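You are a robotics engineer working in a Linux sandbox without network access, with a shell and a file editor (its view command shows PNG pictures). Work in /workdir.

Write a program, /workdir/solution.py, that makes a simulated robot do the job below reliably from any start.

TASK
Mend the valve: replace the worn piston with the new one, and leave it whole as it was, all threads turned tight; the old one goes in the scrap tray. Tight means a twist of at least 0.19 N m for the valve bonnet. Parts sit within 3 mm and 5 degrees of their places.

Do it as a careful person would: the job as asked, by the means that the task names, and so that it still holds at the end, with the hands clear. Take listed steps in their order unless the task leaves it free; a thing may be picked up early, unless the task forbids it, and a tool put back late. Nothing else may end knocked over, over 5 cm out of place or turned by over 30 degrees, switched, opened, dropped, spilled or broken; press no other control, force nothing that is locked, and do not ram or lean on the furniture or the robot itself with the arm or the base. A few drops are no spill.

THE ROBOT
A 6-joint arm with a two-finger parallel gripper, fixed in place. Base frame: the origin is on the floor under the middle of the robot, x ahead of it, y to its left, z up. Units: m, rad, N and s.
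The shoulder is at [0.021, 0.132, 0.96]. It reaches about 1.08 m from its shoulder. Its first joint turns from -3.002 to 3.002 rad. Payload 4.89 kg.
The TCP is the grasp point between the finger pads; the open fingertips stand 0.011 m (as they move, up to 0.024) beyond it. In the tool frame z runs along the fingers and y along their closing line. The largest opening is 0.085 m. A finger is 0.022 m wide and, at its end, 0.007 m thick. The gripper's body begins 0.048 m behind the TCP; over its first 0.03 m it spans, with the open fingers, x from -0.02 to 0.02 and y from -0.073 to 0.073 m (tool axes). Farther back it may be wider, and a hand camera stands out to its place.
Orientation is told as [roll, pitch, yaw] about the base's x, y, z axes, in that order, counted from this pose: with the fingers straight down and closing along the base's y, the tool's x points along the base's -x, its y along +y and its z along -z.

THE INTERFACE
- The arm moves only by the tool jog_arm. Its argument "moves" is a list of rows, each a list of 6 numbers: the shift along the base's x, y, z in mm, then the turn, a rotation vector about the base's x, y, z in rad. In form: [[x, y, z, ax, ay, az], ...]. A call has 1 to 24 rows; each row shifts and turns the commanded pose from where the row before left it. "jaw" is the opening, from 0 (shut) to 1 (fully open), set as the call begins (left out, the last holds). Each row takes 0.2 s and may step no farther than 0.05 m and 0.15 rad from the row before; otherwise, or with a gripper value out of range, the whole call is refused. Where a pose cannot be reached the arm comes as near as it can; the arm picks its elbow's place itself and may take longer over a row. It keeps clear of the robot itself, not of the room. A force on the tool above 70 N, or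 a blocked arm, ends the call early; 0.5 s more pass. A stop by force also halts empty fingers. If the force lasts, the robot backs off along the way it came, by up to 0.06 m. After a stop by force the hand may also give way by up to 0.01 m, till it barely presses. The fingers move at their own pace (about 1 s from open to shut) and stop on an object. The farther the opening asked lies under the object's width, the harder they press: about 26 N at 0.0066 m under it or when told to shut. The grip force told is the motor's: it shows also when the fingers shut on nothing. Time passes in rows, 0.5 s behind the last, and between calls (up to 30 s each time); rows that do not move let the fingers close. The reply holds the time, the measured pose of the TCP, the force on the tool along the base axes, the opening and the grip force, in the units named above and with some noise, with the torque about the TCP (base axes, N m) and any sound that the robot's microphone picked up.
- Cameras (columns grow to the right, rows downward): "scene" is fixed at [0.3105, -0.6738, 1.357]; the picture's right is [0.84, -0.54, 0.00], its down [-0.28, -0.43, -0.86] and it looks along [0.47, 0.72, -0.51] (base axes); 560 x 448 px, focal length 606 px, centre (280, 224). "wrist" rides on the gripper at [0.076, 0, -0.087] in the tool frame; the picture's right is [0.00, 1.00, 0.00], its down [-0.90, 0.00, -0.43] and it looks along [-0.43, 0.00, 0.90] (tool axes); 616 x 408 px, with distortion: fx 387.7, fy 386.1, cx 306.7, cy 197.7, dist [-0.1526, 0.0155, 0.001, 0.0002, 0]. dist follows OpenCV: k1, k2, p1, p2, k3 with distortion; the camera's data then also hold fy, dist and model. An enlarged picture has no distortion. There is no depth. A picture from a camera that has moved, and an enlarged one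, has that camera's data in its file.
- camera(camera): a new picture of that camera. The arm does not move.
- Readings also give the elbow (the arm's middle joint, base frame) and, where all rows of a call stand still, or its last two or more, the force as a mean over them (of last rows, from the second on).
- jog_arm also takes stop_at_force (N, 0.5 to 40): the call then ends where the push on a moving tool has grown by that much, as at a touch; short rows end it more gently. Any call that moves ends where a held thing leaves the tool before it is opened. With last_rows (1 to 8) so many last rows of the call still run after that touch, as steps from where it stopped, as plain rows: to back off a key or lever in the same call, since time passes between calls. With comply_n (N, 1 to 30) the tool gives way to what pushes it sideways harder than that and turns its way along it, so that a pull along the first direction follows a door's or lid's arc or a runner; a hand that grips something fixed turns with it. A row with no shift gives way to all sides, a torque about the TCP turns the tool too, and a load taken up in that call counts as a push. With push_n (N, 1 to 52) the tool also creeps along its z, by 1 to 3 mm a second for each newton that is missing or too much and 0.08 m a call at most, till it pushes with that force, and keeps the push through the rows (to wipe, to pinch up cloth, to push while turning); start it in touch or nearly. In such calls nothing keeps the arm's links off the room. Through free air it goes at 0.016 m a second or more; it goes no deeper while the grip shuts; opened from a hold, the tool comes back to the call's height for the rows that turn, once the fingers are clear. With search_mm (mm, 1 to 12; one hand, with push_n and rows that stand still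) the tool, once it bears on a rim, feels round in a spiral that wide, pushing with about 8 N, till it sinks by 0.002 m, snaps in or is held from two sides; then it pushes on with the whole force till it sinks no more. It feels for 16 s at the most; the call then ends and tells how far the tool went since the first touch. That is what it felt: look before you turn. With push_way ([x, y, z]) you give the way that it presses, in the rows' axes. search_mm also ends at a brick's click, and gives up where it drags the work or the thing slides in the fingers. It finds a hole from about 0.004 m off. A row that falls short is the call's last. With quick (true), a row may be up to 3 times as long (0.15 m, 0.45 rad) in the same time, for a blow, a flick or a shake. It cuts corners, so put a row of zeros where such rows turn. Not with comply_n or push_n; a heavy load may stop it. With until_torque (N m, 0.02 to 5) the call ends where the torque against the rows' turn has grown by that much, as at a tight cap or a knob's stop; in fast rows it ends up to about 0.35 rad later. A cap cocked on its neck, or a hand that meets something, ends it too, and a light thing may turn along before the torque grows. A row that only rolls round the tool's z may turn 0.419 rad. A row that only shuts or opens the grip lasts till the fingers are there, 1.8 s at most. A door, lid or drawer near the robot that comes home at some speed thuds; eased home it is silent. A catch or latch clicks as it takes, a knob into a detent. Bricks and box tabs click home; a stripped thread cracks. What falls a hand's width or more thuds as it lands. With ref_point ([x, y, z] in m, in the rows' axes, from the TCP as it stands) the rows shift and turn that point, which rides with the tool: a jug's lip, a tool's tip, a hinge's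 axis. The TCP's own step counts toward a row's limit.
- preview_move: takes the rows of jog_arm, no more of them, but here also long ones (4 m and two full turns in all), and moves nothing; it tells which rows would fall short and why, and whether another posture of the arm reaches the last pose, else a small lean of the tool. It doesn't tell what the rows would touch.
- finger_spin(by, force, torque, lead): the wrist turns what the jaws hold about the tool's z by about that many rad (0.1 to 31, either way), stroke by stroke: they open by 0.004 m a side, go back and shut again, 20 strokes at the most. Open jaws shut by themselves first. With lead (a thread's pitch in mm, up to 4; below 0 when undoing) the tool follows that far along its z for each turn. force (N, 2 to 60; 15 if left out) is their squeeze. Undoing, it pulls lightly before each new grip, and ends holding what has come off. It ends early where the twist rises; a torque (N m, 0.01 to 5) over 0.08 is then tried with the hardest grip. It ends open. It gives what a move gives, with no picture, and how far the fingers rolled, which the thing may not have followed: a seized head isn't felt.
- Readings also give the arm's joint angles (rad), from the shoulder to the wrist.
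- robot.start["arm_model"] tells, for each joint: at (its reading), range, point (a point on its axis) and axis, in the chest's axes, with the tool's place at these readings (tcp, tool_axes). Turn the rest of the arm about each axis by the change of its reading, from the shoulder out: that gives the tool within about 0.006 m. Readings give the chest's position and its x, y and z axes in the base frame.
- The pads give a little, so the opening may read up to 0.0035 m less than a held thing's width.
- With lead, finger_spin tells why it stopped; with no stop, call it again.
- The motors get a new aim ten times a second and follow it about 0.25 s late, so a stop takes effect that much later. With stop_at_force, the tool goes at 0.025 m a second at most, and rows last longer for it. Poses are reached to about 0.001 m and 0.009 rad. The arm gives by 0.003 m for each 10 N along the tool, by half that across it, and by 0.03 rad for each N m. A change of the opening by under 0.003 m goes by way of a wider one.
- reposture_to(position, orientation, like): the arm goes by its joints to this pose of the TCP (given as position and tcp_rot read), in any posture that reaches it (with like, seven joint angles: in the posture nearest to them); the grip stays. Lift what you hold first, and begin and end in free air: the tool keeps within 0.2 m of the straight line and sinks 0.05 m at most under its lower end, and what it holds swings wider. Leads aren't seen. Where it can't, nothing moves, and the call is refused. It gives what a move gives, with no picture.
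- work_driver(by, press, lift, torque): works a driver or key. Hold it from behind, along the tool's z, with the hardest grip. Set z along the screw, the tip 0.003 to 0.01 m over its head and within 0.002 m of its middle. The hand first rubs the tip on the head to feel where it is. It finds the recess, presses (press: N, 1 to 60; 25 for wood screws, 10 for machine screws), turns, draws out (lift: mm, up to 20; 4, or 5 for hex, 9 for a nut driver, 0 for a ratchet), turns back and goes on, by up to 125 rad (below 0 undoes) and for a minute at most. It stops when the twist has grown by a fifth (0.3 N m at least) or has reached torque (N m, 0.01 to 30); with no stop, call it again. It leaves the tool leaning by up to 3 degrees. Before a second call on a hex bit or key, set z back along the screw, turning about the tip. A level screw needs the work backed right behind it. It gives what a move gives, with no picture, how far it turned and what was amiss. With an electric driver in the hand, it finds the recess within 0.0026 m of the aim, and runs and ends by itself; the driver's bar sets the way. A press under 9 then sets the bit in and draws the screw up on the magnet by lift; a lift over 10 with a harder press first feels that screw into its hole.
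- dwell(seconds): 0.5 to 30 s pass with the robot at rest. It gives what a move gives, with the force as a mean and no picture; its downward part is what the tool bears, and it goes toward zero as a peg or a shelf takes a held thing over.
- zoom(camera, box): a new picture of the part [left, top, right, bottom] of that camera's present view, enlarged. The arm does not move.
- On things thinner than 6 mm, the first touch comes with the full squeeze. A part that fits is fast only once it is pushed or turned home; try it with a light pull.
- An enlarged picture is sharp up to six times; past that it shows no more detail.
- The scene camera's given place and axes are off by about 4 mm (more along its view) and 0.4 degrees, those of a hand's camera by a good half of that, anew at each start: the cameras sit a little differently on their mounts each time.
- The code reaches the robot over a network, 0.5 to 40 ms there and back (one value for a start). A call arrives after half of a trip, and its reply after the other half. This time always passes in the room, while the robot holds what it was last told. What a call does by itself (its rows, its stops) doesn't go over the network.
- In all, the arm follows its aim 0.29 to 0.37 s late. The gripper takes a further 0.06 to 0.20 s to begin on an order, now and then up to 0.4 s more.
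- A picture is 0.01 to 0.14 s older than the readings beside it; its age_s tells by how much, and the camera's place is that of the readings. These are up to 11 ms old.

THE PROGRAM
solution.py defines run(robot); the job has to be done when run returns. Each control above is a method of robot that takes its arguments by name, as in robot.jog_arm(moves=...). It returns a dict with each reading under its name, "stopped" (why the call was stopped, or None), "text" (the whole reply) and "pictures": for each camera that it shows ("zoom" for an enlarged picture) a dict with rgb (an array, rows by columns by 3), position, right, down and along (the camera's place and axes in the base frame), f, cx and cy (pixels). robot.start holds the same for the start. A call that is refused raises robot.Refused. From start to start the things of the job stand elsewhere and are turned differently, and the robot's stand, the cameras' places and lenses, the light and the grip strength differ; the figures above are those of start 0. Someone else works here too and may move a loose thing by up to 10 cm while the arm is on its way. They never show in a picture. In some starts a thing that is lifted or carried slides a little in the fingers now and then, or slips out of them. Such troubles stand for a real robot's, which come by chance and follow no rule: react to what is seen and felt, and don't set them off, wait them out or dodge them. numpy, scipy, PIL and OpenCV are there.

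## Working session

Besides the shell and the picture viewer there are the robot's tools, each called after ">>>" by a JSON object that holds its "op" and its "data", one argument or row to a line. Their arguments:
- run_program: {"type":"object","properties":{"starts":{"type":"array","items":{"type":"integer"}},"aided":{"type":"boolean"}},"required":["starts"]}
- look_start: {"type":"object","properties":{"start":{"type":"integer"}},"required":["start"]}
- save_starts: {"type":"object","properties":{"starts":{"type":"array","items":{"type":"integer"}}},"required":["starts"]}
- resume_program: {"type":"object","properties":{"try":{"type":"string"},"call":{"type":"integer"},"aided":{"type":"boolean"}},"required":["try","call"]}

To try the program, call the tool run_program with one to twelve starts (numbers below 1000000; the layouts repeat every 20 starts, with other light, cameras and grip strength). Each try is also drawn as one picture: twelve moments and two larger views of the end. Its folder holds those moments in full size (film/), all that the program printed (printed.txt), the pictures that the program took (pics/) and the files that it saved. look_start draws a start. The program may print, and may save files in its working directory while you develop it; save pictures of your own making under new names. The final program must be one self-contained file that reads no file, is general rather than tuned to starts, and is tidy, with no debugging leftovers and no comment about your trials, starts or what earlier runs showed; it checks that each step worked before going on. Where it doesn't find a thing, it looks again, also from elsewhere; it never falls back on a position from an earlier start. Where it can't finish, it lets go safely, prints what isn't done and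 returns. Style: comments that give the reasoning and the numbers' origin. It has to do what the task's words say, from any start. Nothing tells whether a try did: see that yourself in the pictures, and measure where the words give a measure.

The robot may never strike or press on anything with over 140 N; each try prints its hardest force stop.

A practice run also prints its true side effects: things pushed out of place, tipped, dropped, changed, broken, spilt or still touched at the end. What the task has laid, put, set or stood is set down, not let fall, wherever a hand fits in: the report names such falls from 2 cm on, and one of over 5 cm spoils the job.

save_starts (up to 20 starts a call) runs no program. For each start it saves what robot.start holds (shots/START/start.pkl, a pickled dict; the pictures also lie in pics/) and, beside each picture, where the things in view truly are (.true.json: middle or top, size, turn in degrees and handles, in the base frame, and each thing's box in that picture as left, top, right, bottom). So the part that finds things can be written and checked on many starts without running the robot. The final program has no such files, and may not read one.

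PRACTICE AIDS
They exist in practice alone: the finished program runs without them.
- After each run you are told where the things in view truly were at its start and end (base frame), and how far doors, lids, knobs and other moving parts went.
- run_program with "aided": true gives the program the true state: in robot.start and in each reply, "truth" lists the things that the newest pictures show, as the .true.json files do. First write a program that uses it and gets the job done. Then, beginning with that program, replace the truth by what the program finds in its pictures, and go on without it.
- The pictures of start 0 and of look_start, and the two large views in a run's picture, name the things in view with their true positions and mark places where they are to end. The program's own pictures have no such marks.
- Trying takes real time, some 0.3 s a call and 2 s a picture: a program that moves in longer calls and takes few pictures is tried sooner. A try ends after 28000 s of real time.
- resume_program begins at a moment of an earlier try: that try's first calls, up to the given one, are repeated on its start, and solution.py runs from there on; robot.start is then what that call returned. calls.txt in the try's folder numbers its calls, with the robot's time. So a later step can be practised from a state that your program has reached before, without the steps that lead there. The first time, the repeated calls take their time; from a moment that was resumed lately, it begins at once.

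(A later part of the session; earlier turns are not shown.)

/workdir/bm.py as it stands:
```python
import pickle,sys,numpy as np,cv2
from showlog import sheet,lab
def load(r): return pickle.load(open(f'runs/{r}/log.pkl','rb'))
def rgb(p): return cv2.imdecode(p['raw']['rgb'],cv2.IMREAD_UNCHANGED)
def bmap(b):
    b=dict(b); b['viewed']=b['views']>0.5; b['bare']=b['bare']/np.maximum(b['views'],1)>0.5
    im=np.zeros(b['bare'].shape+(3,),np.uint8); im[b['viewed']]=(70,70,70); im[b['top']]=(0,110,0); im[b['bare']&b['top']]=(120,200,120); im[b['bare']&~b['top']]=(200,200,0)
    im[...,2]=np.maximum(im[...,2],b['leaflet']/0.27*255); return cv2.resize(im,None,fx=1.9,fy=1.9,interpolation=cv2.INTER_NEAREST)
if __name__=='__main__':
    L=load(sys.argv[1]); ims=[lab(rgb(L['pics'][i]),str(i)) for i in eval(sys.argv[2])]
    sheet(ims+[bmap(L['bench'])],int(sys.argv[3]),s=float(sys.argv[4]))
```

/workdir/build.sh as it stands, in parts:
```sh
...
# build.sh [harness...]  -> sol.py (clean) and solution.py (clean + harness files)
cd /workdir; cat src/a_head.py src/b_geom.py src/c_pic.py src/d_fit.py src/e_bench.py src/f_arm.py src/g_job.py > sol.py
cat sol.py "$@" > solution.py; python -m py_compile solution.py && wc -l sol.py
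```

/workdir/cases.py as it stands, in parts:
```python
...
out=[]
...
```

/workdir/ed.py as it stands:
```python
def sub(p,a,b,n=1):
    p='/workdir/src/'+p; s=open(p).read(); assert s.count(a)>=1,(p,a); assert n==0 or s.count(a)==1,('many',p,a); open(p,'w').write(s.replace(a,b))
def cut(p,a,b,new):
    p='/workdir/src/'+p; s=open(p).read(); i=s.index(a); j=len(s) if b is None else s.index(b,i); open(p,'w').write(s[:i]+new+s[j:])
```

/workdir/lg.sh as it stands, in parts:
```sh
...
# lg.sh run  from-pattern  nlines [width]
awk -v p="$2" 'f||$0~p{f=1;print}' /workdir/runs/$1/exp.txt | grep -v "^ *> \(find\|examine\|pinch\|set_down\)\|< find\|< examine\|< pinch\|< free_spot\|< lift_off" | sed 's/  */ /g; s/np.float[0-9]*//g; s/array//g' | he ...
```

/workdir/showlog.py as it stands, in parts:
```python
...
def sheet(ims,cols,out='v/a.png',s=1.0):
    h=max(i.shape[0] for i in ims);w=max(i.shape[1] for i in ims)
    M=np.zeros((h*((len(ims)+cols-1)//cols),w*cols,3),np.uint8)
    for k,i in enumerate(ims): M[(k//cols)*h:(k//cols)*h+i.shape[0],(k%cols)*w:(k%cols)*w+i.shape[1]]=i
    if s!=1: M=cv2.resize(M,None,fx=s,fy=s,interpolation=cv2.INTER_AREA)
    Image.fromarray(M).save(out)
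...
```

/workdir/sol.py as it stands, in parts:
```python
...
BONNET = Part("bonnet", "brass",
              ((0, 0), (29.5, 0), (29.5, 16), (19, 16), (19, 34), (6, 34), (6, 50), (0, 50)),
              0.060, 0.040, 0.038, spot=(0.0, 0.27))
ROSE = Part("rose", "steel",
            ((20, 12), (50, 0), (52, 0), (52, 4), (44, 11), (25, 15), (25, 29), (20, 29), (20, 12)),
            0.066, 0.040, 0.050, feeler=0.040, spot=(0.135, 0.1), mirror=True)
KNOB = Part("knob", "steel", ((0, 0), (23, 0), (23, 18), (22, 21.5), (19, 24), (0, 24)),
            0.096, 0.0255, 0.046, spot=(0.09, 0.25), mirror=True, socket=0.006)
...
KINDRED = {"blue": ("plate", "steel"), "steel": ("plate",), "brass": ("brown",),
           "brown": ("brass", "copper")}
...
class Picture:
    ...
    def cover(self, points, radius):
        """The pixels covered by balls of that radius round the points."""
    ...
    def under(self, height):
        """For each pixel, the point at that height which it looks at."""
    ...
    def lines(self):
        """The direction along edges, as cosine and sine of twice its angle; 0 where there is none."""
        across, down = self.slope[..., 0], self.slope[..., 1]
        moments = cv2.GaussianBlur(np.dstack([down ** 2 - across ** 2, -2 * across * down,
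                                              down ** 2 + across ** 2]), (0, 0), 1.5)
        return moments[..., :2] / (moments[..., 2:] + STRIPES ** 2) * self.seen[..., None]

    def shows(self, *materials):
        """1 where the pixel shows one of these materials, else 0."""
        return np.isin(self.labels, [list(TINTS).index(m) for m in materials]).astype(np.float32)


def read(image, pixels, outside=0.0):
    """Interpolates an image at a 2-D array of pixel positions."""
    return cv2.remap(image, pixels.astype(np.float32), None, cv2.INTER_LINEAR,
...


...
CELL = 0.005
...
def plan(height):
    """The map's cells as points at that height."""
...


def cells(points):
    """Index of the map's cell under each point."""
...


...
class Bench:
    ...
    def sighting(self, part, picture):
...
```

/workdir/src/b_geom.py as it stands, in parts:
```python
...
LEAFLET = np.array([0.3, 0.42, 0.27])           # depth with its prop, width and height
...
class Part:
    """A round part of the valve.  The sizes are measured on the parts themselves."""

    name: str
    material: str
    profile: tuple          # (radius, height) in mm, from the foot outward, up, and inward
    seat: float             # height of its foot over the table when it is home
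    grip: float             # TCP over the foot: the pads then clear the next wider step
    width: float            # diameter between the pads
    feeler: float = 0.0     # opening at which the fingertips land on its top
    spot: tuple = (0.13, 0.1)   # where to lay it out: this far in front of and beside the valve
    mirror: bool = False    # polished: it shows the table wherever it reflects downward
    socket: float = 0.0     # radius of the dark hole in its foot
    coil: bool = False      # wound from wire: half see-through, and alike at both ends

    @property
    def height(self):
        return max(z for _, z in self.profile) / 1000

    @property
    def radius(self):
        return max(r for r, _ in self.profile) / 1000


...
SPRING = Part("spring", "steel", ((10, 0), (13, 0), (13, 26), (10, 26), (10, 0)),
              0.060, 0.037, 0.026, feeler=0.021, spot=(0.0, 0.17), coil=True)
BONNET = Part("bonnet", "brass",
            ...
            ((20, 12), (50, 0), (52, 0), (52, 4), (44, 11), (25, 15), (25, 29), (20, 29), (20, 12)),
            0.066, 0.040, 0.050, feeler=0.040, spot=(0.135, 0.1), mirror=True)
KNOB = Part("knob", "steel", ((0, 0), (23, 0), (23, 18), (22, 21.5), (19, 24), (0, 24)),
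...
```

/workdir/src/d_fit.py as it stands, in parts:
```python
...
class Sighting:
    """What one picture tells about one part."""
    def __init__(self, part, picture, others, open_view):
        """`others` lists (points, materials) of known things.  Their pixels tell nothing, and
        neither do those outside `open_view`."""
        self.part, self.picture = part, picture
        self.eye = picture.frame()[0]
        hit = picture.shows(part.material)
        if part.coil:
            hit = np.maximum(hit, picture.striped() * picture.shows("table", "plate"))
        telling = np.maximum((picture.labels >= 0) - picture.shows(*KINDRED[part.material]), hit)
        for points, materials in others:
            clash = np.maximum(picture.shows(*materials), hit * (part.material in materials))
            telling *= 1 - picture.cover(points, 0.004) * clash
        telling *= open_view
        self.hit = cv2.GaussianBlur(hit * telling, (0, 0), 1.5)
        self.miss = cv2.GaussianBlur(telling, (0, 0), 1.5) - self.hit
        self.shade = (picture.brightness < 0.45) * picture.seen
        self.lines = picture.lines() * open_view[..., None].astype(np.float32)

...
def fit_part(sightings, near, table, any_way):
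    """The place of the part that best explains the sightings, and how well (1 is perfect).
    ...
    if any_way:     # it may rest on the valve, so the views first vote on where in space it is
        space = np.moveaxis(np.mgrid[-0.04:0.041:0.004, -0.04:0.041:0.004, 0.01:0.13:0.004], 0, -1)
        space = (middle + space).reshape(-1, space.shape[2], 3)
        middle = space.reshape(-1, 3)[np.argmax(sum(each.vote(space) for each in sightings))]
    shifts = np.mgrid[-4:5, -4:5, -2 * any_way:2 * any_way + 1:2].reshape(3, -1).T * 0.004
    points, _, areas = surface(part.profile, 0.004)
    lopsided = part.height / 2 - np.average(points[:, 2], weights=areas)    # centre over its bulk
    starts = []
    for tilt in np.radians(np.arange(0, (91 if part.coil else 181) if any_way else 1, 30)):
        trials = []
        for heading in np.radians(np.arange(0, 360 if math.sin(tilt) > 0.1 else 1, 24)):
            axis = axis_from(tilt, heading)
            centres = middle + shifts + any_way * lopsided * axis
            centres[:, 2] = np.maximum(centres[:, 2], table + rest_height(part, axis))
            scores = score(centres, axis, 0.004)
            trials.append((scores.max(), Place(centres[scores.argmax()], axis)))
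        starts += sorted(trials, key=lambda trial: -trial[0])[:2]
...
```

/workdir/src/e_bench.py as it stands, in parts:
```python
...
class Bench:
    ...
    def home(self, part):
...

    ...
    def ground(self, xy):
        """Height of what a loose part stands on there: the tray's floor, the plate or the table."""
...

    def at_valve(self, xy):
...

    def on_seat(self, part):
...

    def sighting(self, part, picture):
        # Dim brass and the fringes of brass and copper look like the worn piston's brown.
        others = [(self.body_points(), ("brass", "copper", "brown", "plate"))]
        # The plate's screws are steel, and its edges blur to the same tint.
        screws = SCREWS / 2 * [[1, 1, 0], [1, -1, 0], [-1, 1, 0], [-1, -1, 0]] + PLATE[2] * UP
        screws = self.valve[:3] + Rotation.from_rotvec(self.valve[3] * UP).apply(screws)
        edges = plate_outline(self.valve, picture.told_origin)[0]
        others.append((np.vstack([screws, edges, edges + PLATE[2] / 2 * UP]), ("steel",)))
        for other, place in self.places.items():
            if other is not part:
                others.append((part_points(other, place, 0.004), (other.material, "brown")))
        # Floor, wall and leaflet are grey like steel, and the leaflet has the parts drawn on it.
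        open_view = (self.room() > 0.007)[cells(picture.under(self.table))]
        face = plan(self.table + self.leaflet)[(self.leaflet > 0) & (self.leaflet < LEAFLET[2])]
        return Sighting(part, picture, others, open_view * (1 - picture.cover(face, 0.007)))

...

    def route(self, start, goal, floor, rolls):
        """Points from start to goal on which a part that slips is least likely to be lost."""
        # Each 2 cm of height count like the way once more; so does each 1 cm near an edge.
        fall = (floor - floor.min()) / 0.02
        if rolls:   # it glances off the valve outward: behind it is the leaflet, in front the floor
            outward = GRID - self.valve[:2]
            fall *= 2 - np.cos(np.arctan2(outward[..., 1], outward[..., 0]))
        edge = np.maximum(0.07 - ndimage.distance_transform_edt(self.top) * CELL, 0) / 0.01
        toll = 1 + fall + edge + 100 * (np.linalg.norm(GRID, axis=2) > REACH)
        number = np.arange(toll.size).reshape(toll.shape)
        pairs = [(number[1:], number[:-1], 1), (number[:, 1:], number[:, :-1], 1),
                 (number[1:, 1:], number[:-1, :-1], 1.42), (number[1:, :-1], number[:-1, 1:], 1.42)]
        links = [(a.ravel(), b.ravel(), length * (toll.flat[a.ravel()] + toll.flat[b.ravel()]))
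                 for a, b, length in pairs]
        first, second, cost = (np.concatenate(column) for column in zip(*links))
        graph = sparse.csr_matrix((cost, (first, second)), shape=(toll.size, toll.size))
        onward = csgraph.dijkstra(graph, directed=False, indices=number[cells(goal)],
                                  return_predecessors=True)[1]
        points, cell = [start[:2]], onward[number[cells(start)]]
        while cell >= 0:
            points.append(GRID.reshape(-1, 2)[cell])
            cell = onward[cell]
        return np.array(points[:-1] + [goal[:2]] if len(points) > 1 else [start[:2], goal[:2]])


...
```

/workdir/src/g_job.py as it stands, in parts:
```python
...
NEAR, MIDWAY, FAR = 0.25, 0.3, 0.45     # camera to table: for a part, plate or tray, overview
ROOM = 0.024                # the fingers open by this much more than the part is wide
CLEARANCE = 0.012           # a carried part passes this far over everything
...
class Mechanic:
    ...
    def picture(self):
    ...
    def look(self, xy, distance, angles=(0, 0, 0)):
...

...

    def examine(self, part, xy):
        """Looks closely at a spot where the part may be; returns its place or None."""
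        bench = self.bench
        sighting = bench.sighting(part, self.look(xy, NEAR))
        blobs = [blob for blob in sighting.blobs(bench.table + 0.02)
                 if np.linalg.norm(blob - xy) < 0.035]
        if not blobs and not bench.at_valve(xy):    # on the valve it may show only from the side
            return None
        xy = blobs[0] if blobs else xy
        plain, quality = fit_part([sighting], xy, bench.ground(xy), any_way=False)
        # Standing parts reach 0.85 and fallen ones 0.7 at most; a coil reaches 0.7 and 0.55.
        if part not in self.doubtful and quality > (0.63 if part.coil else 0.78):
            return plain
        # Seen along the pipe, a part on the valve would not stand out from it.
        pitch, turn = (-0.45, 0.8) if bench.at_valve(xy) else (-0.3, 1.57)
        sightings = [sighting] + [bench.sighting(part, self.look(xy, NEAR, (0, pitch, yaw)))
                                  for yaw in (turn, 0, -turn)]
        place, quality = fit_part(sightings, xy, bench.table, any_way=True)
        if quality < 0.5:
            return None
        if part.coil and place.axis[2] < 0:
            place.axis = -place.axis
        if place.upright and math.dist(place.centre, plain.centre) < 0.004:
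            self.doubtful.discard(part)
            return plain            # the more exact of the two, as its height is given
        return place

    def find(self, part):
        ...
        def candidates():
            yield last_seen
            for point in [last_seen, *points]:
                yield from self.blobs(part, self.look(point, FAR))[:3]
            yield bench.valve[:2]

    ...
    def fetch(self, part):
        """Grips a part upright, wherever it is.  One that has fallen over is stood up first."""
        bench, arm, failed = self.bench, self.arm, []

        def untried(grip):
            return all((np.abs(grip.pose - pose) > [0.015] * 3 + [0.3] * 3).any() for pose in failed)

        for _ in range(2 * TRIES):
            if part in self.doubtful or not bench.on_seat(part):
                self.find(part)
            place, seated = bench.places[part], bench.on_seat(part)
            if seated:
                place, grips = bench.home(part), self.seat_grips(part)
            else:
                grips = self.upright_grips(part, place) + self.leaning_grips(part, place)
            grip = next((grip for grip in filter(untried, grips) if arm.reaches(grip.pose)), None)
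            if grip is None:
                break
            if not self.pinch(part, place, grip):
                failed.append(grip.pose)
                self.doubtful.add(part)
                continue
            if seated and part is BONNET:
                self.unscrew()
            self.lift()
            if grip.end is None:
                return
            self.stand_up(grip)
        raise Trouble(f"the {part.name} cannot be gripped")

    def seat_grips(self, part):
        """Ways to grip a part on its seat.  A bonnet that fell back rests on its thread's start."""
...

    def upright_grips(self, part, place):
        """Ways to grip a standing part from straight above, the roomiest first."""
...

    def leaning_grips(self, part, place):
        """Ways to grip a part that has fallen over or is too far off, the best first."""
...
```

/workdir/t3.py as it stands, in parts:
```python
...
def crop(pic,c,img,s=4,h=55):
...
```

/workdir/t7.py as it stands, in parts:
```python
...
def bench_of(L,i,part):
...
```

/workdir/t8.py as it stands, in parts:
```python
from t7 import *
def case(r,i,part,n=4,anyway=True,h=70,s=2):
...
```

```bash
cd /workdir; f(){ awk '/DROP/{n=NR} {a[NR]=$0} END{for(i=n;i<=NR;i++) print a[i]}' runs/$1/exp.txt | grep "DROP\|TRUE\|grips \|> pinch\|shut_on\|< feel\|!!\|X \|fit .* any" | sed 's/  */ /g; s/np.float[0-9]*//g; s/| t[0-9.]*//' | cut -c1-170 | head -$2; echo; }; f 024_start1 22; f 024_start6 12; f 024_start7 26; f 024_start19 16
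```

```text
 DROP bonnet row 2 of 25 V+ [0.059 0.002 0.138]
 X carry [0.84 0.27 0.7805 0. 0. 0. ] Mishap('slipped')  p[0.8994 0.0015 0.8788 0. 0.002 0.003 ] o0.05 F[0.1, 0.6, -0.2] Tz-0.02
 X lay_out Mishap('slipped')  p[0.8994 0.0015 0.8788 0. 0.002 0.003 ] o0.05 F[0.1, 0.6, -0.2] Tz-0.02
 fit bonnet 4 any P([1.0236 0.0027 0.7775] tilt 54 head -154) q 0.32
 fit bonnet 4 any P([1.0237 0.0028 0.7775] tilt 53 head -155) q 0.32
 fit bonnet 4 any P([ 0.8367 -0.027 0.7617] tilt 117 head -163) q 0.00
 > pinch bonnet P([ 0.8406 -0.0002 0.8255] tilt 0 head 0) G([ 0.841 -0. 0.846 0. 0. 0. ] w0.038 end None s0.003)
 < feel 0.8465 8 = False  p[ 0.8406 -0.0004 0.8468 -0.002 0. 0. ] o0.0626 F[0.6, 0.2, -1.2] Tz-0.03
 < shut_on 0.0380 0.0030 = False  p[ 0.8406 -0.0004 0.847 -0.002 0. 0. ] o0.0255 F[0.8, 0.4, 0.4] Tz-0.01
 fit bonnet 4 any P([0.836 0.0473 0.7771] tilt 28 head -121) q 0.00
 fit bonnet 4 any P([1.025 0.0091 0.7776] tilt 47 head 180) q 0.33
 fit bonnet 4 any P([1.0238 0.0036 0.7777] tilt 51 head -159) q 0.33
 fit bonnet 4 any P([0.8454 0.0523 0.7699] tilt 92 head 1) q 0.00
 > pinch bonnet P([ 0.8406 -0.0002 0.8255] tilt 0 head 0) G([ 0.841 -0. 0.846 0. 0. 1.57 ] w0.038 end None s0.003)
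 < feel 0.8465 8 = False  p[ 0.84 -0.0003 0.8497 0. -0.002 1.571 ] o0.0626 F[-0.4, -0.6, 0.2] Tz0.02
 < shut_on 0.0380 0.0030 = False  p[ 0.8409 0.0002 0.8469 -0.003 0.002 1.571 ] o0.0253 F[-0.1, -0.2, 0.4] Tz0.03
 fit bonnet 4 any P([0.8452 0.0536 0.77 ] tilt 92 head 2) q 0.00
 fit bonnet 4 any P([1.0248 0.0069 0.778 ] tilt 47 head -174) q 0.33
 fit bonnet 4 any P([1.0236 0.0037 0.7775] tilt 53 head -160) q 0.33
 fit bonnet 4 any P([0.8448 0.0091 0.7848] tilt 33 head -51) q 0.00
 > pinch bonnet P([ 0.8406 -0.0002 0.8255] tilt 0 head 0) G([ 0.841 -0. 0.846 0. 0. -0.8 ] w0.038 end None s0.003)
 < feel 0.8465 8 = False  p[ 0.8397 -0.0002 0.8531 -0.002 0.002 -0.796 ] o0.0623 F[0.3, -0.1, 0.9] Tz0.04

 DROP rose row 1 of 17 V+ [-0.045 0.001 0.161]
 X carry [0.755 0.15 0.7805 0. 0. 0. ] Mishap('slipped')  p[ 0.8451 0.0506 0.9013 0.004 -0.002 -0.003 ] o0.0623 F[0.1, 0.7, -0.4] Tz0.03
 X lay_out Mishap('slipped')  p[ 0.8451 0.0506 0.9013 0.004 -0.002 -0.003 ] o0.0623 F[0.1, 0.7, -0.4] Tz0.03
 fit rose 4 any P([0.9064 0.0485 0.7934] tilt 156 head -19) q 0.53
 TRUE rose err mm [ 24.4 -0.5 -39.6] tilt 29 yaw -89.0
 grips 0 None cpu 0.0
 X fetch Trouble('the rose cannot be gripped')  p[ 0.8003 0.1005 0.8951 -0.002 -0.449 -0.798 ] o0.0847 F[0.1, 0.2, -0.7] Tz0.03
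X take_off Trouble('the rose cannot be gripped')  p[ 0.8003 0.1005 0.8951 -0.002 -0.449 -0.798 ] o0.0847 F[0.1, 0.2, -0.7] Tz0.03

 DROP knob row 6 of 29 V+ [0.086 0.042 0.11 ]
 X carry [0.7 0.15 0.7663 0. 0. 0. ] Mishap('slipped')  p[ 0.8758 -0.0587 0.851 -0.002 0.005 0. ] o0.0578 F[0.3, 0.5, 0.1] Tz0.0
 X lay_out Mishap('slipped')  p[ 0.8758 -0.0587 0.851 -0.002 0.005 0. ] o0.0578 F[0.3, 0.5, 0.1] Tz0.0
 fit knob 4 any P([ 0.7539 -0.1591 0.7586] tilt 174 head -176) q 0.29
 > pinch knob P([ 0.7902 -0.1002 0.8488] tilt 0 head 0) G([ 0.79 -0.1 0.862 0. 0. 0. ] w0.046 end None s0.003)
 < feel 0.8623 8 = False  p[ 0.7896 -0.0997 0.8628 -0.002 0. 0. ] o0.0698 F[0.0, 0.2, -0.2] Tz0.02
 < shut_on 0.0460 0.0030 = False  p[ 0.7907 -0.1001 0.8618 0.007 0.002 0. ] o0.012 F[-0.4, 1.4, -0.6] Tz0.0
 fit knob 4 any P([ 0.7542 -0.1482 0.7528] tilt 180 head 0) q 0.28
 fit knob 4 any P([ 0.753 -0.1555 0.7591] tilt 167 head -101) q 0.27
 > pinch knob P([ 0.7902 -0.1002 0.8488] tilt 0 head 0) G([ 0.79 -0.1 0.862 0. 0. 1.57 ] w0.046 end None s0.003)
 < feel 0.8623 8 = False  p[ 0.79 -0.1001 0.8655 -0.005 0.005 1.569 ] o0.07 F[-0.3, 0.5, -0.2] Tz-0.01
 < shut_on 0.0460 0.0030 = False  p[ 0.7901 -0.1002 0.8614 0.005 0. 1.569 ] o0.0119 F[1.9, 0.0, -0.4] Tz0.0
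 fit knob 4 any P([ 0.7737 -0.168 0.7722] tilt 118 head 9) q 0.59
 TRUE knob err mm [-119.3 -83. 8.2] tilt 121 yaw -100.0
 grips 27 G([ 0.775 -0.178 0.784 0. 0.698 -1.413] w0.039 end 0.7 s0.02) cpu 0.2
 > pinch knob P([ 0.7737 -0.168 0.7722] tilt 118 head 9) G([ 0.775 -0.178 0.784 0. 0.698 -1.413] w0.039 end 0.7 s0.02)
 < feel 0.7838 8 = True  p[ 0.7741 -0.1769 0.801 0.01 0.698 -1.409 ] o0.0644 F[-0.3, -0.2, -0.2] Tz-0.05
 fit knob 4 any P([ 0.7576 -0.1595 0.7573] tilt 161 head -5) q 0.28
 > pinch knob P([ 0.7902 -0.1002 0.8488] tilt 0 head 0) G([ 0.79 -0.1 0.862 0. 0. -0.8 ] w0.046 end None s0.003)
 < feel 0.8623 8 = False  p[ 0.7909 -0.1006 0.8634 -0.004 -0.003 -0.808 ] o0.0701 F[-0.4, -0.7, -0.2] Tz-0.01
 < shut_on 0.0460 0.0030 = False  p[ 0.7899 -0.1002 0.8626 0.009 0. -0.799 ] o0.0116 F[0.4, 0.7, 0.3] Tz-0.02
 fit knob 4 any P([ 0.7556 -0.1549 0.7595] tilt 161 head -9) q 0.27
 fit knob 4 any P([ 0.755 -0.1599 0.7565] tilt 174 head -137) q 0.28
 > pinch knob P([ 0.7902 -0.1002 0.8488] tilt 0 head 0) G([ 0.79 -0.1 0.862 0. 0. 0.8 ] w0.046 end None s0.003)
 < feel 0.8623 8 = False  p[ 0.7905 -0.1009 0.8609 -0.005 0. 0.806 ] o0.0703 F[0.2, 0.0, 0.0] Tz-0.03
 < shut_on 0.0460 0.0030 = False  p[ 0.7899 -0.1001 0.8625 0.003 -0.003 0.798 ] o0.0118 F[1.1, -0.6, -0.3] Tz0.01

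 DROP bonnet row 1 of 24 V+ [0.047 0.02 0.139]
 X carry [0.89 0.17 0.7801 0. 0. 0. ] Mishap('slipped')  p[ 0.9374 -0.0803 0.8793 -0.009 -0.002 0. ] o0.0502 F[-0.3, -0.1, -0.7] Tz0.0
 X lay_out Mishap('slipped')  p[ 0.9374 -0.0803 0.8793 -0.009 -0.002 0. ] o0.0502 F[-0.3, -0.1, -0.7] Tz0.0
 fit bonnet 4 any P([ 0.9036 -0.1028 0.7786] tilt 31 head 0) q 0.00
 > pinch bonnet P([ 0.8901 -0.1002 0.8251] tilt 0 head 0) G([ 0.89 -0.1 0.846 0. 0. 0. ] w0.038 end None s0.003)
 < feel 0.8461 8 = False  p[ 0.8899 -0.1001 0.8456 0.002 -0.002 0. ] o0.0622 F[-0.2, -0.6, 0.1] Tz0.03
 < shut_on 0.0380 0.0030 = False  p[ 0.8899 -0.1001 0.8457 0.004 -0.002 0. ] o0.0251 F[-0.4, 0.0, 0.7] Tz0.0
 fit bonnet 4 any P([ 0.9047 -0.1004 0.7762] tilt 32 head 1) q 0.00
 fit bonnet 4 any P([ 0.9036 -0.1024 0.7778] tilt 32 head -1) q 0.00
 > pinch bonnet P([ 0.8901 -0.1002 0.8251] tilt 0 head 0) G([ 0.89 -0.1 0.846 0. 0. 1.57 ] w0.038 end None s0.003)
 < feel 0.8461 8 = False  p[ 0.8904 -0.0999 0.8468 0.002 0.004 1.571 ] o0.062 F[0.7, -0.3, -0.8] Tz0.0
 < shut_on 0.0380 0.0030 = False  p[ 0.8906 -0.0998 0.8516 -0.003 0. 1.571 ] o0.0 F[-1.2, 0.2, 7.6] Tz-0.05
 fit bonnet 4 any P([ 0.9033 -0.1028 0.7784] tilt 32 head -0) q 0.00
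 fit bonnet 4 any P([ 0.9037 -0.1029 0.7775] tilt 32 head -1) q 0.00
 > pinch bonnet P([ 0.8901 -0.1002 0.8251] tilt 0 head 0) G([ 0.89 -0.1 0.846 0. 0. -0.8 ] w0.038 end None s0.003)
 < feel 0.8461 8 = False  p[ 0.8907 -0.1 0.8481 0. -0.005 -0.799 ] o0.0625 F[0.4, 0.7, 0.0] Tz0.0
```

```bash
cd /workdir && python cases.py 024 | cut -c1-110; cat > t14.py <<'E'
from t8 import *
import sys
def around(r,part,idx,h=60,s=2,mask=True):
    L=bm.load(r); out=[]
    for i in idx:
        p=L['pics'][i]; t=L['pics'][idx[-1]]['truth'][TRUE[part]]; b=bench_of(L,i,part); P=pic(p); S=b.sighting(part,P); c=np.array(t['centre'])
        out.append(bm.lab(crop(P,c,np.clip(P.raw['rgb']*1.4,0,255).astype(np.uint8),s,h)[0],str(i)))
        if mask: out.append(crop(P,c,(np.dstack([S.miss,S.hit,0*S.hit]).clip(0,1)*255).astype(np.uint8),s,h)[0])
    return out
def after_drop(r):
    ls=open(f'runs/{r}/exp.txt').read().split('\n'); k=max(i for i,l in enumerate(ls) if 'DROP' in l)
    return [(int(l.split()[1])) for l in ls[k:] if l.strip().startswith('pic ')], [l.strip()[:90] for l in ls[k:] if l.strip().startswith(('pic ','fit ','> examine'))]
if __name__=='__main__':
    for r in ('024_start1','024_start7','024_start19'): print(r,*after_drop(r)[1][:12],sep='\n')
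E
python t14.py | sed 's/  */ /g'
```

```text
024_start0 14 knob [-29.7   9.7  59.8] 96 83 0.07 [ 0.122 -0.035  0.022]
024_start1 19 knob [ 0.6 -0.1  3.4] 2 180 0.86 [ 0.142 -0.075  0.012]
024_start1 42 bonnet [-0.4 -4.3 -0.5] 54 45 0.32 [0.183 0.007 0.038]
024_start1 51 bonnet [-0.3 -4.2 -0.5] 53 45 0.32 [0.183 0.007 0.038]
024_start1 77 bonnet [-0.2 -3.4 -0.3] 51 45 0.33 [0.183 0.007 0.038]
024_start1 102 bonnet [-0.4 -3.3 -0.5] 53 45 0.33 [0.183 0.007 0.038]
024_start1 117 bonnet [2.3 3.9 1.7] 41 45 0.32 [0.183 0.007 0.038]
024_start1 127 bonnet [-0.9 -3.8 -0.4] 54 45 0.32 [0.183 0.007 0.038]
024_start1 142 bonnet [ 0.2 -3.4 -0.5] 51 45 0.33 [0.183 0.007 0.038]
024_start1 152 bonnet [9.4 1.8 7.8] 7 45 0.31 [0.183 0.007 0.038]
024_start10 44 spring [-28.5  -6.6  43.3] 16 180 0.07 [0.122 0.03  0.012]
024_start10 67 new piston [ 7.2 11.8 13.5] 18 90 0.17 [ 0.113 -0.027  0.02 ]
024_start10 80 new piston [  0.6  -4.7 -26.1] 0 10 0.89 [-0.131  0.305  0.056]
024_start4 26 bonnet [-32.7  -5.6 170.8] 62 122 0.0 [0.127 0.008 0.019]
024_start6 16 knob [ 0.8 -0.4  2.6] 4 180 0.87 [0.084 0.147 0.011]
024_start6 35 rose [ 24.4  -0.5 -39.6] 156 29 0.53 [-0.008 -0.001  0.092]
024_start9 114 knob [ 3.4 -7.9 10.8] 60 90 0.47 [0.096 0.022 0.022]
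024_start9 143 knob [ 2.8 -5.   4.4] 110 90 0.67 [0.096 0.022 0.022]
323
024_start1
pic 39 [ 0.6662 -0.1502 1.0989 0. -0.002 -0.002 ]
> examine bonnet [0.8994 0.0015]
pic 40 [ 0.898 0.0042 0.9095 0. -0.002 -0.002 ]
pic 41 [ 0.8354 0.0035 1.099 0. -0.002 -0.002 ]
> examine bonnet [1.015 0.005]
pic 42 [ 0.9539 0.0055 0.9087 0. -0.002 -0.002 ]
fit bonnet 1 up P([1.0459 0.0079 0.7655] tilt 0 head 0) q 0.29
pic 43 [ 0.9545 -0.0361 0.9025 0. -0.304 1.569 ]
pic 44 [ 0.9688 0.0073 0.9022 -0.002 -0.299 0. ]
pic 45 [ 0.9541 0.0493 0.9026 0. -0.303 -1.569 ]
fit bonnet 4 any P([1.0236 0.0027 0.7775] tilt 54 head -154) q 0.32
pic 46 [ 0.7975 0.202 1.1005 -0.005 0. -0.003 ]
024_start7
pic 13 [ 0.6147 -0.0672 1.1031 -0.001 0.002 0. ]
> examine knob [ 0.8758 -0.0587]
pic 14 [ 0.8738 -0.0603 0.9118 -0.001 0.002 0. ]
pic 15 [ 0.8139 -0.0577 1.1015 -0.001 0.002 0. ]
pic 16 [0.747 0.1 1.1017 0. 0. 0. ]
> examine knob [1.05 0.535]
pic 17 [0.8463 0.4333 0.9114 0. 0.002 0. ]
pic 18 [ 0.7441 -0.3012 1.1027 0.001 0.002 0. ]
pic 19 [0.5661 0.0994 1.1021 0. 0.002 0. ]
pic 20 [ 0.5655 -0.2995 1.1005 0.001 0.002 0. ]
pic 21 [0.7464 0.3998 1.1011 0. 0.002 0. ]
> examine knob [1.095 0.545]
024_start19
pic 17 [ 0.6587 -0.1864 1.1004 -0.002 0. 0.002 ]
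> examine bonnet [ 0.9374 -0.0803]
pic 18 [ 0.938 -0.0797 0.9101 -0.002 0. 0.002 ]
pic 19 [ 0.8771 -0.0796 1.1002 -0.002 -0.002 0.002 ]
pic 20 [ 0.8485 0.0997 1.0999 -0.002 0. 0.002 ]
pic 21 [ 0.8222 -0.2902 1.1008 -0.002 0. 0.002 ]
pic 22 [ 0.6696 0.0999 1.101 -0.002 0. 0.002 ]
pic 23 [ 0.6676 -0.2993 1.1003 -0.002 0. 0.002 ]
pic 24 [ 0.7972 0.3778 1.101 -0.002 0. 0.002 ]
pic 25 [ 0.705 -0.4993 1.0998 -0.002 0. 0.002 ]
pic 26 [ 0.6676 0.4009 1.1006 -0.002 0. 0.002 ]
pic 27 [ 0.6492 -0.5818 1.0998 -0.002 0. 0.002 ]
```

```bash
cd /workdir && python - <<'E'
from t14 import *
ims=around('024_start1',BONNET,[41,42,43,44,45])+around('024_start7',KNOB,[14,15,16,18,19])+around('024_start19',BONNET,[18,19,20,21,22])+around('024_start6',ROSE,[35,36,37,38],h=90,s=4/3)
bm.sheet(ims,10,s=0.8)
E
```

```text
(no output)
```

View /workdir/v/a.png

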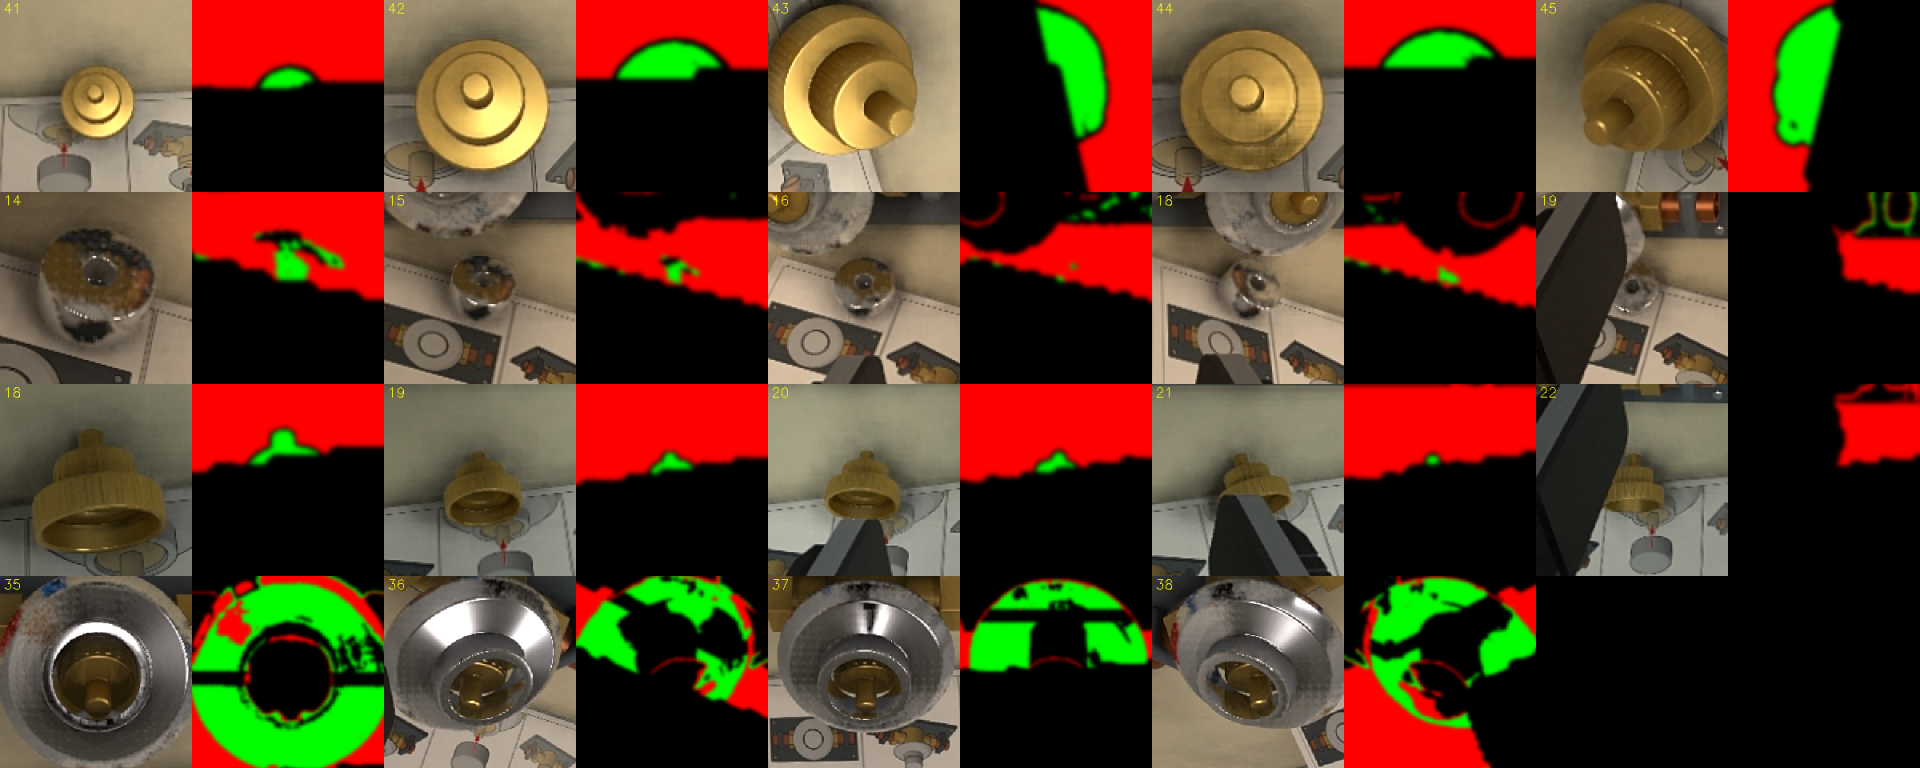

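```bash
cd /workdir && python - <<'E'
from t14 import *
ims=[]
C=np.array([(150,150,110),(220,220,255),(60,60,120),(255,220,0),(140,80,20),(255,120,60),(255,0,0),(0,80,255),(0,0,0)],np.uint8)
for r,i in (('024_start1',41),('024_start7',15),('024_start19',19),('024_start10',8),('024_start6',8),('024_start3',8)):
    L=bm.load(r); P=pic(L['pics'][i],L['pics'][-1]['mount'])
    ims+=[np.clip(P.raw['rgb']*1.4,0,255).astype(np.uint8)[120:],C[P.labels][120:],cv2.applyColorMap((P.brightness*128).clip(0,255).astype(np.uint8),cv2.COLORMAP_JET)[120:,:,::-1]]
bm.sheet(ims,3,s=0.8)
E
```

```text
(no output)
```

View /workdir/v/a.png

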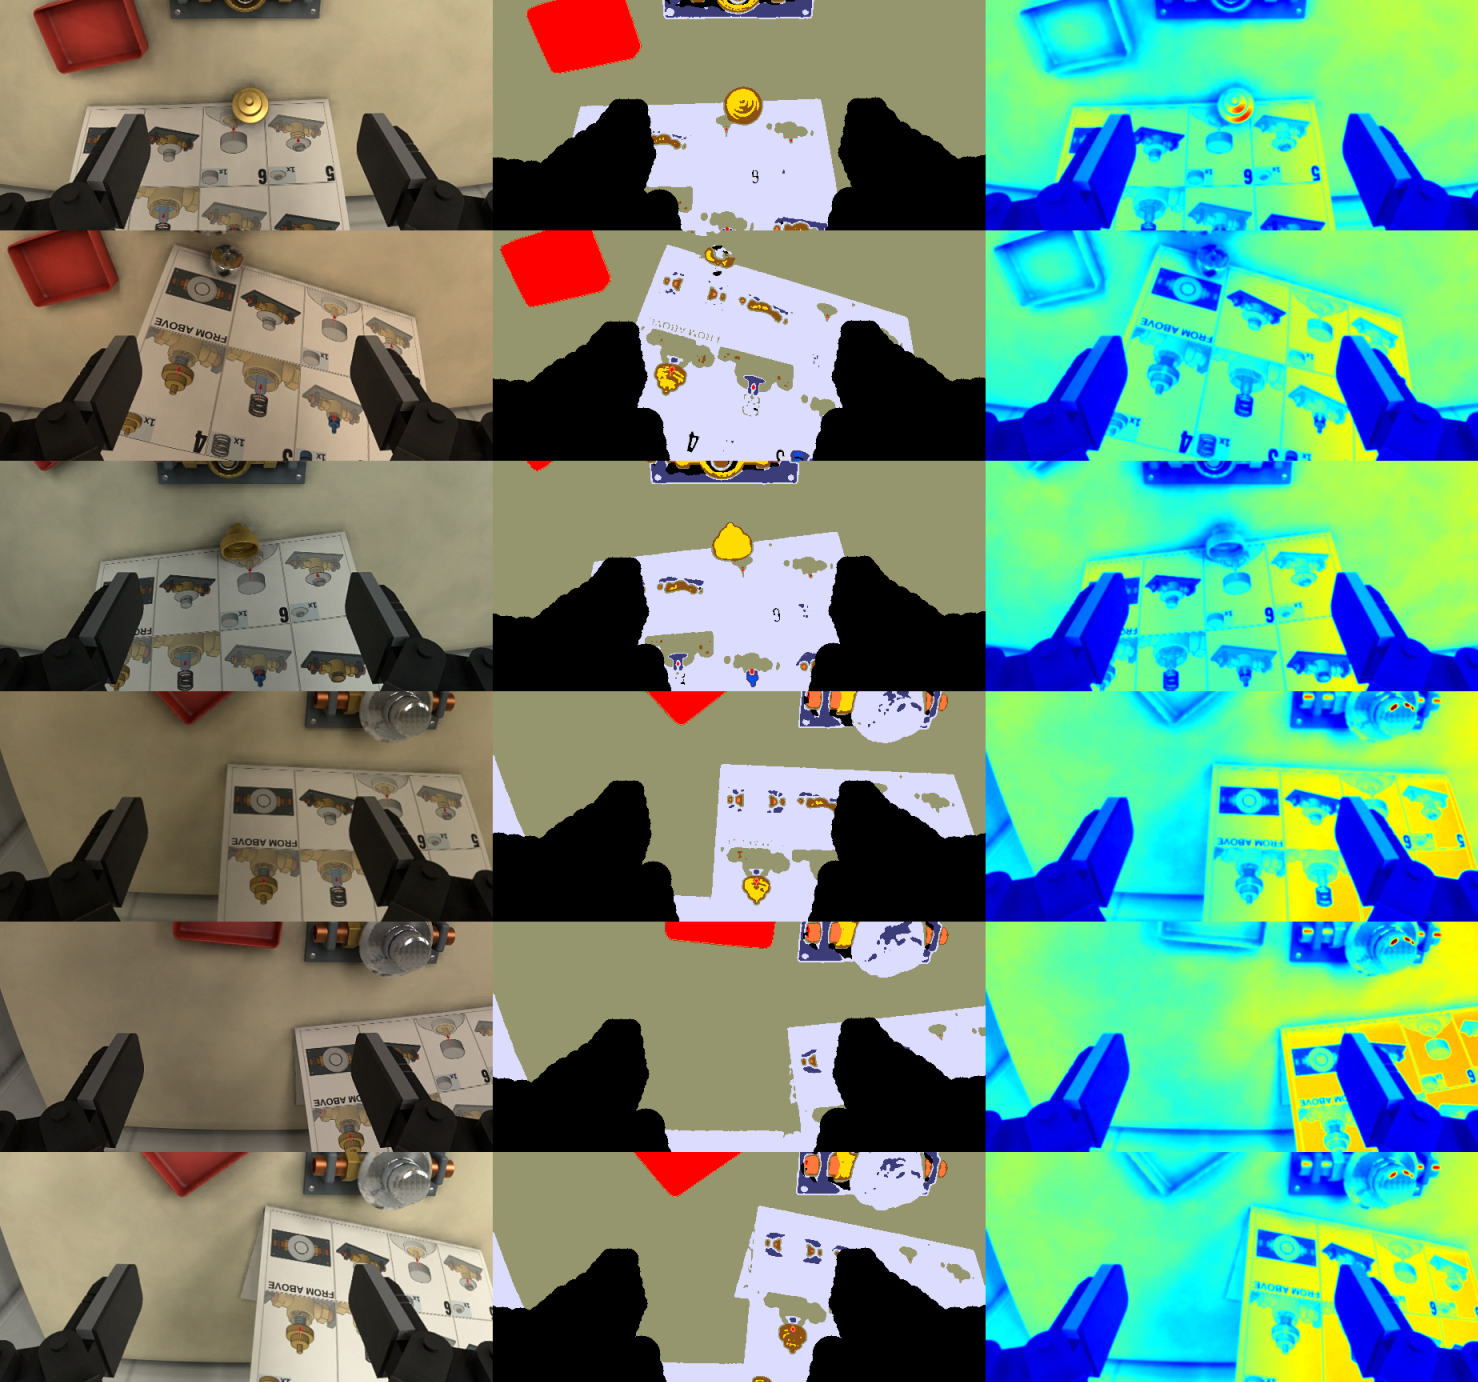

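```bash
cd /workdir && OMP_NUM_THREADS=1 python - <<'E'
from t14 import *
ims=[]
for r,i in (('024_start1',19),('024_start6',16),('024_start9',114),('024_start9',143)): ims+=case(r,i,KNOB,h=60)
bm.sheet(ims,5)
E
grep -h "fit knob\|TRUE knob" runs/024_start1/exp.txt | head -12 | sed 's/  */ /g' | cut -c1-100
```

```text
024_start1 19 knob err [ 0.6 -0.1  3.4] tilt 2 head -150 true 180 -54.0 q 0.86 t 14.6 
024_start6 16 knob err [ 0.8 -0.4  2.6] tilt 4 head -168 true 180 15.0 q 0.87 t 11.3 
024_start9 114 knob err [ 3.4 -7.9 10.8] tilt 60 head -156 true 90 10.0 q 0.47 t 13.1 
024_start9 143 knob err [ 2.8 -5.   4.4] tilt 110 head 82 true 90 10.0 q 0.67 t 13.0 
 fit knob 1 up P([0.8539 0.0021 0.7589] tilt 0 head 0) q 0.00
 fit knob 4 any P([ 0.9214 -0.0574 0.8403] tilt 61 head 98) q 0.14
 fit knob 1 up P([ 0.9859 -0.0754 0.7525] tilt 0 head 0) q 0.89
 fit knob 4 any P([ 0.9836 -0.0751 0.7554] tilt 2 head -150) q 0.86
 TRUE knob err mm [ 2.9 -0.4 0.5] tilt 180 yaw -54.0
 fit knob 1 up P([0.7339 0.2538 0.7525] tilt 0 head 0) q 0.88
 fit knob 4 any P([0.732 0.2543 0.7515] tilt 180 head 178) q 0.96
 TRUE knob err mm [-0. 0.3 -0.5] tilt 180 yaw 6.0
 fit knob 1 up P([0.7406 0.2283 0.7525] tilt 0 head 0) q 0.56
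 fit knob 4 any P([0.7365 0.229 0.7636] tilt 83 head -89) q 0.79
 TRUE knob err mm [ 0.5 -0. 0.6] tilt 83 yaw -163.0
 fit knob 1 up P([0.7322 0.262 0.7525] tilt 0 head 0) q 0.89
```

View /workdir/v/a.png

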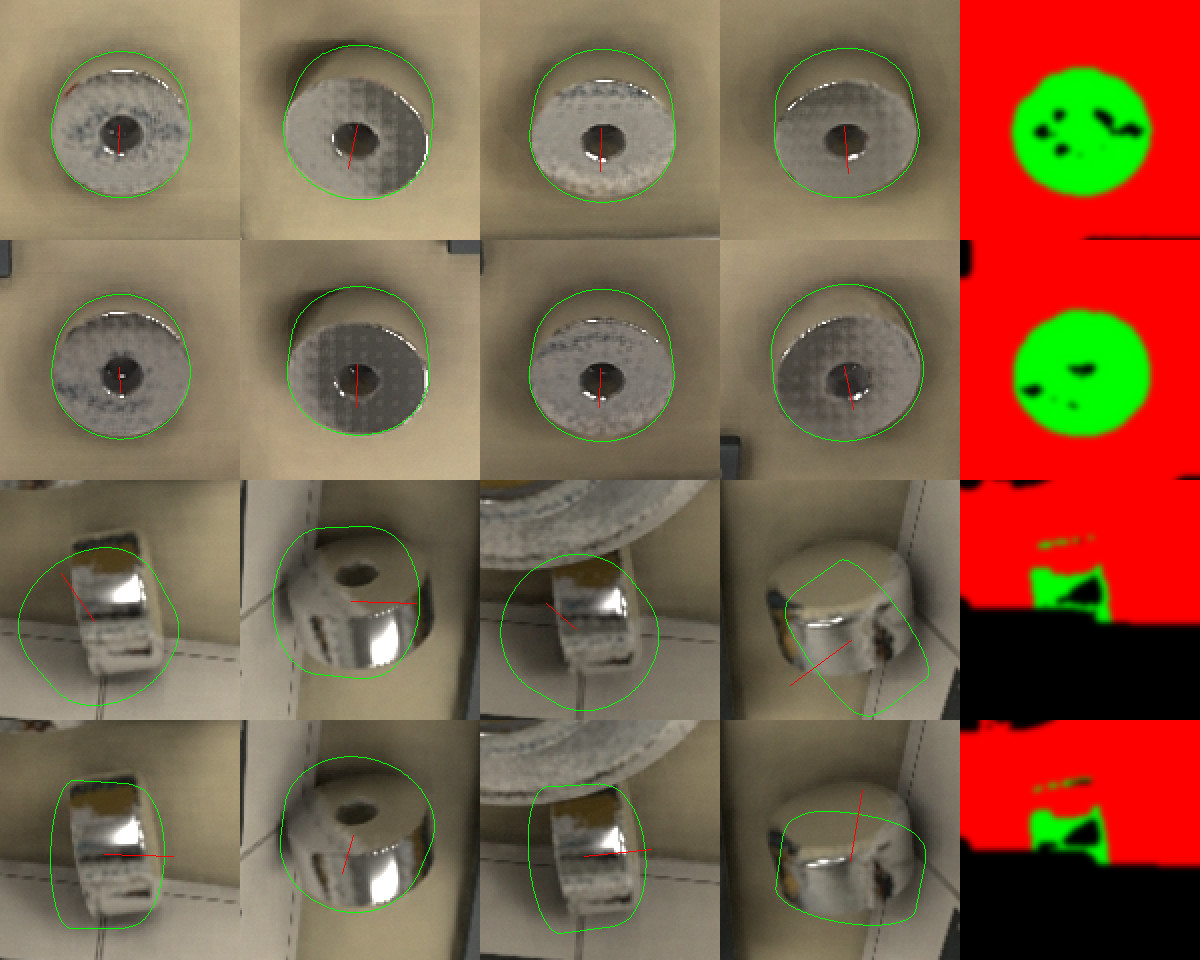

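```bash
cd /workdir && cat > e2.py <<'E'
from ed import *
sub('d_fit.py','''        telling = np.maximum((picture.labels >= 0) - picture.shows(*KINDRED[part.material]), hit)
''','''        vague = KINDRED[part.material] + ("brass", "brown", "copper") * part.mirror
        telling = np.maximum((picture.labels >= 0) - picture.shows(*vague), hit)
''')
sub('d_fit.py','''        self.shade = (picture.brightness < 0.45) * picture.seen
''','''        # The knob's socket has 0.5 to 0.75 of the brightness of the face round it.
        self.shade = (picture.grey < 0.8 * cv2.GaussianBlur(picture.grey, (0, 0), 12)) * picture.seen
''')
sub('d_fit.py','(91 if part.coil else 181) if any_way else 1','any_way * part.tilt + 1')
sub('b_geom.py','''    coil: bool = False      # wound from wire: half see-through, and alike at both ends
''','''    coil: bool = False      # wound from wire: half see-through, and alike at both ends
    tilt: int = 180         # degrees from upright within which it is looked for after a fall
''')
sub('b_geom.py','spot=(0.0, 0.17), coil=True)','spot=(0.0, 0.17), coil=True, tilt=90)')
sub('b_geom.py','spot=(0.135, 0.1), mirror=True)','spot=(0.135, 0.1), mirror=True, tilt=60)')
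cut('e_bench.py','        # Floor, wall and leaflet are grey','    def route(','''        # Floor, wall and leaflet are grey like steel; the leaflet's upper row has coloured parts.
        grey = part.material == "steel"
        open_view = (self.room(with_leaflet=grey) > 0.007)[cells(picture.under(self.table))]
        face = (self.leaflet > (0 if grey else 0.1)) & (self.leaflet < LEAFLET[2])
        open_view &= picture.cover(plan(self.table + self.leaflet)[face], 0.007) == 0
        return Sighting(part, picture, others, open_view)

    def room(self, with_leaflet=True):
        """How far each cell lies from the table's edges and, if asked, from the leaflet."""
        return ndimage.distance_transform_edt(self.top & (self.leaflet * with_leaflet == 0)) * CELL

''')
sub('e_bench.py','np.maximum(0.07 - ndimage.distance_transform_edt(self.top) * CELL, 0) / 0.01','np.maximum(0.07 - self.room(with_leaflet=False), 0) / 0.01')
sub('d_fit.py','picture.lines() * open_view[..., None].astype(np.float32)','picture.lines() * open_view[..., None]')
cut('g_job.py','    def examine(self','        if quality < 0.5','''    def examine(self, part, xy):
        """Looks closely at a spot where the part may be; returns its place or None."""
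        bench = self.bench
        # The views as (pitch, yaw), so chosen that neither the pipe nor the leaflet is behind it.
        if bench.at_valve(xy):
            views = [(0, 0), (-0.45, 0.8), (-0.45, 0), (-0.45, -0.8)]
        elif bench.leaflet[cells(xy + [0.05, 0])] > 0:
            views = [(0, BACKWARD), (-0.3, 1.57), (-0.3, -1.57), (0, -BACKWARD)]
        else:
            views = [(0, 0), (-0.3, 1.57), (-0.3, 0), (-0.3, -1.57)]
        sightings = [bench.sighting(part, self.look(xy, NEAR, (0, *views[0])))]
        blobs = [blob for blob in sightings[0].blobs(bench.table + 0.02)
                 if math.dist(blob, xy) < 0.035]
        if not blobs and not bench.at_valve(xy):    # on the valve it may show only from the side
            return None
        xy = blobs[0] if blobs else xy
        plain, quality = fit_part(sightings, xy, bench.ground(xy), any_way=False)
        # Standing parts reach 0.85 and fallen ones 0.7 at most; a coil reaches 0.7 and 0.55.
        if part not in self.doubtful and quality > (0.63 if part.coil else 0.78):
            return plain
        sightings += [bench.sighting(part, self.look(xy, NEAR, (0, *view))) for view in views[1:]]
        place, quality = fit_part(sightings, xy, bench.table, any_way=True)
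''')
sub('g_job.py','''            for point in [last_seen, *points]:
                yield from self.blobs(part, self.look(point, FAR))[:3]
''','''            yield from self.blobs(part, self.look(last_seen, FAR))[:3]
            for yaw in (BACKWARD, -BACKWARD):       # the gap between the valve and the leaflet
                gap = self.look(bench.valve[:2] + [0.12, 0], MIDWAY, (0, 0, yaw))
                yield from self.blobs(part, gap)[:3]
            for point in points:
                yield from self.blobs(part, self.look(point, FAR))[:3]
''')
sub('g_job.py','''ROOM = 0.024 ''','''BACKWARD = 2.5              # at this yaw the camera looks back toward the robot
ROOM = 0.024 ''')
sub('g_job.py','''            place, seated = bench.places[part], bench.on_seat(part)
            if seated:
                place, grips = bench.home(part), self.seat_grips(part)
            else:
                grips = self.upright_grips(part, place) + self.leaning_grips(part, place)
''','''            place, seated = bench.places[part], bench.on_seat(part)
            if seated:
                place, grips = bench.home(part), self.seat_grips(part)
            else:
                grips = self.upright_grips(part, place) + self.leaning_grips(part, place)
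''')
E
python e2.py && ./build.sh harness.py && export OMP_NUM_THREADS=1 && nproc && python - <<'E'
from t14 import *
ims=[]
for r,i,p in (('024_start1',19,KNOB),('024_start6',16,KNOB),('024_start9',114,KNOB),('024_start9',143,KNOB),('024_start1',42,BONNET),('024_start6',35,ROSE)): ims+=case(r,i,p,h=60 if p is not ROSE else 120,s=2 if p is not ROSE else 1)
bm.sheet(ims,10,s=0.75)
E
```

```text
1502 sol.py
1
024_start1 19 knob err [ 0.2  0.1 -0.3] tilt 179 head -165 true 180 -54.0 q 0.96 t 10.7 
024_start6 16 knob err [ 0.8 -0.4  2.6] tilt 4 head -168 true 180 15.0 q 0.87 t 10.2 
024_start9 114 knob err [ 2.5 -8.3 10.6] tilt 61 head -162 true 90 10.0 q 0.49 t 11.1 
024_start9 143 knob err [ 3.5 -4.3  3.2] tilt 107 head 86 true 90 10.0 q 0.64 t 10.1 
024_start1 42 bonnet err [ 0.7 -0.3 -0.7] tilt 45 head -174 true 45 -130.0 q 0.88 t 16.5 
024_start6 35 rose err [ 0.7 -0.  -0.6] tilt 29 head -178 true 29 -89.0 q 0.68 t 36.3 
```

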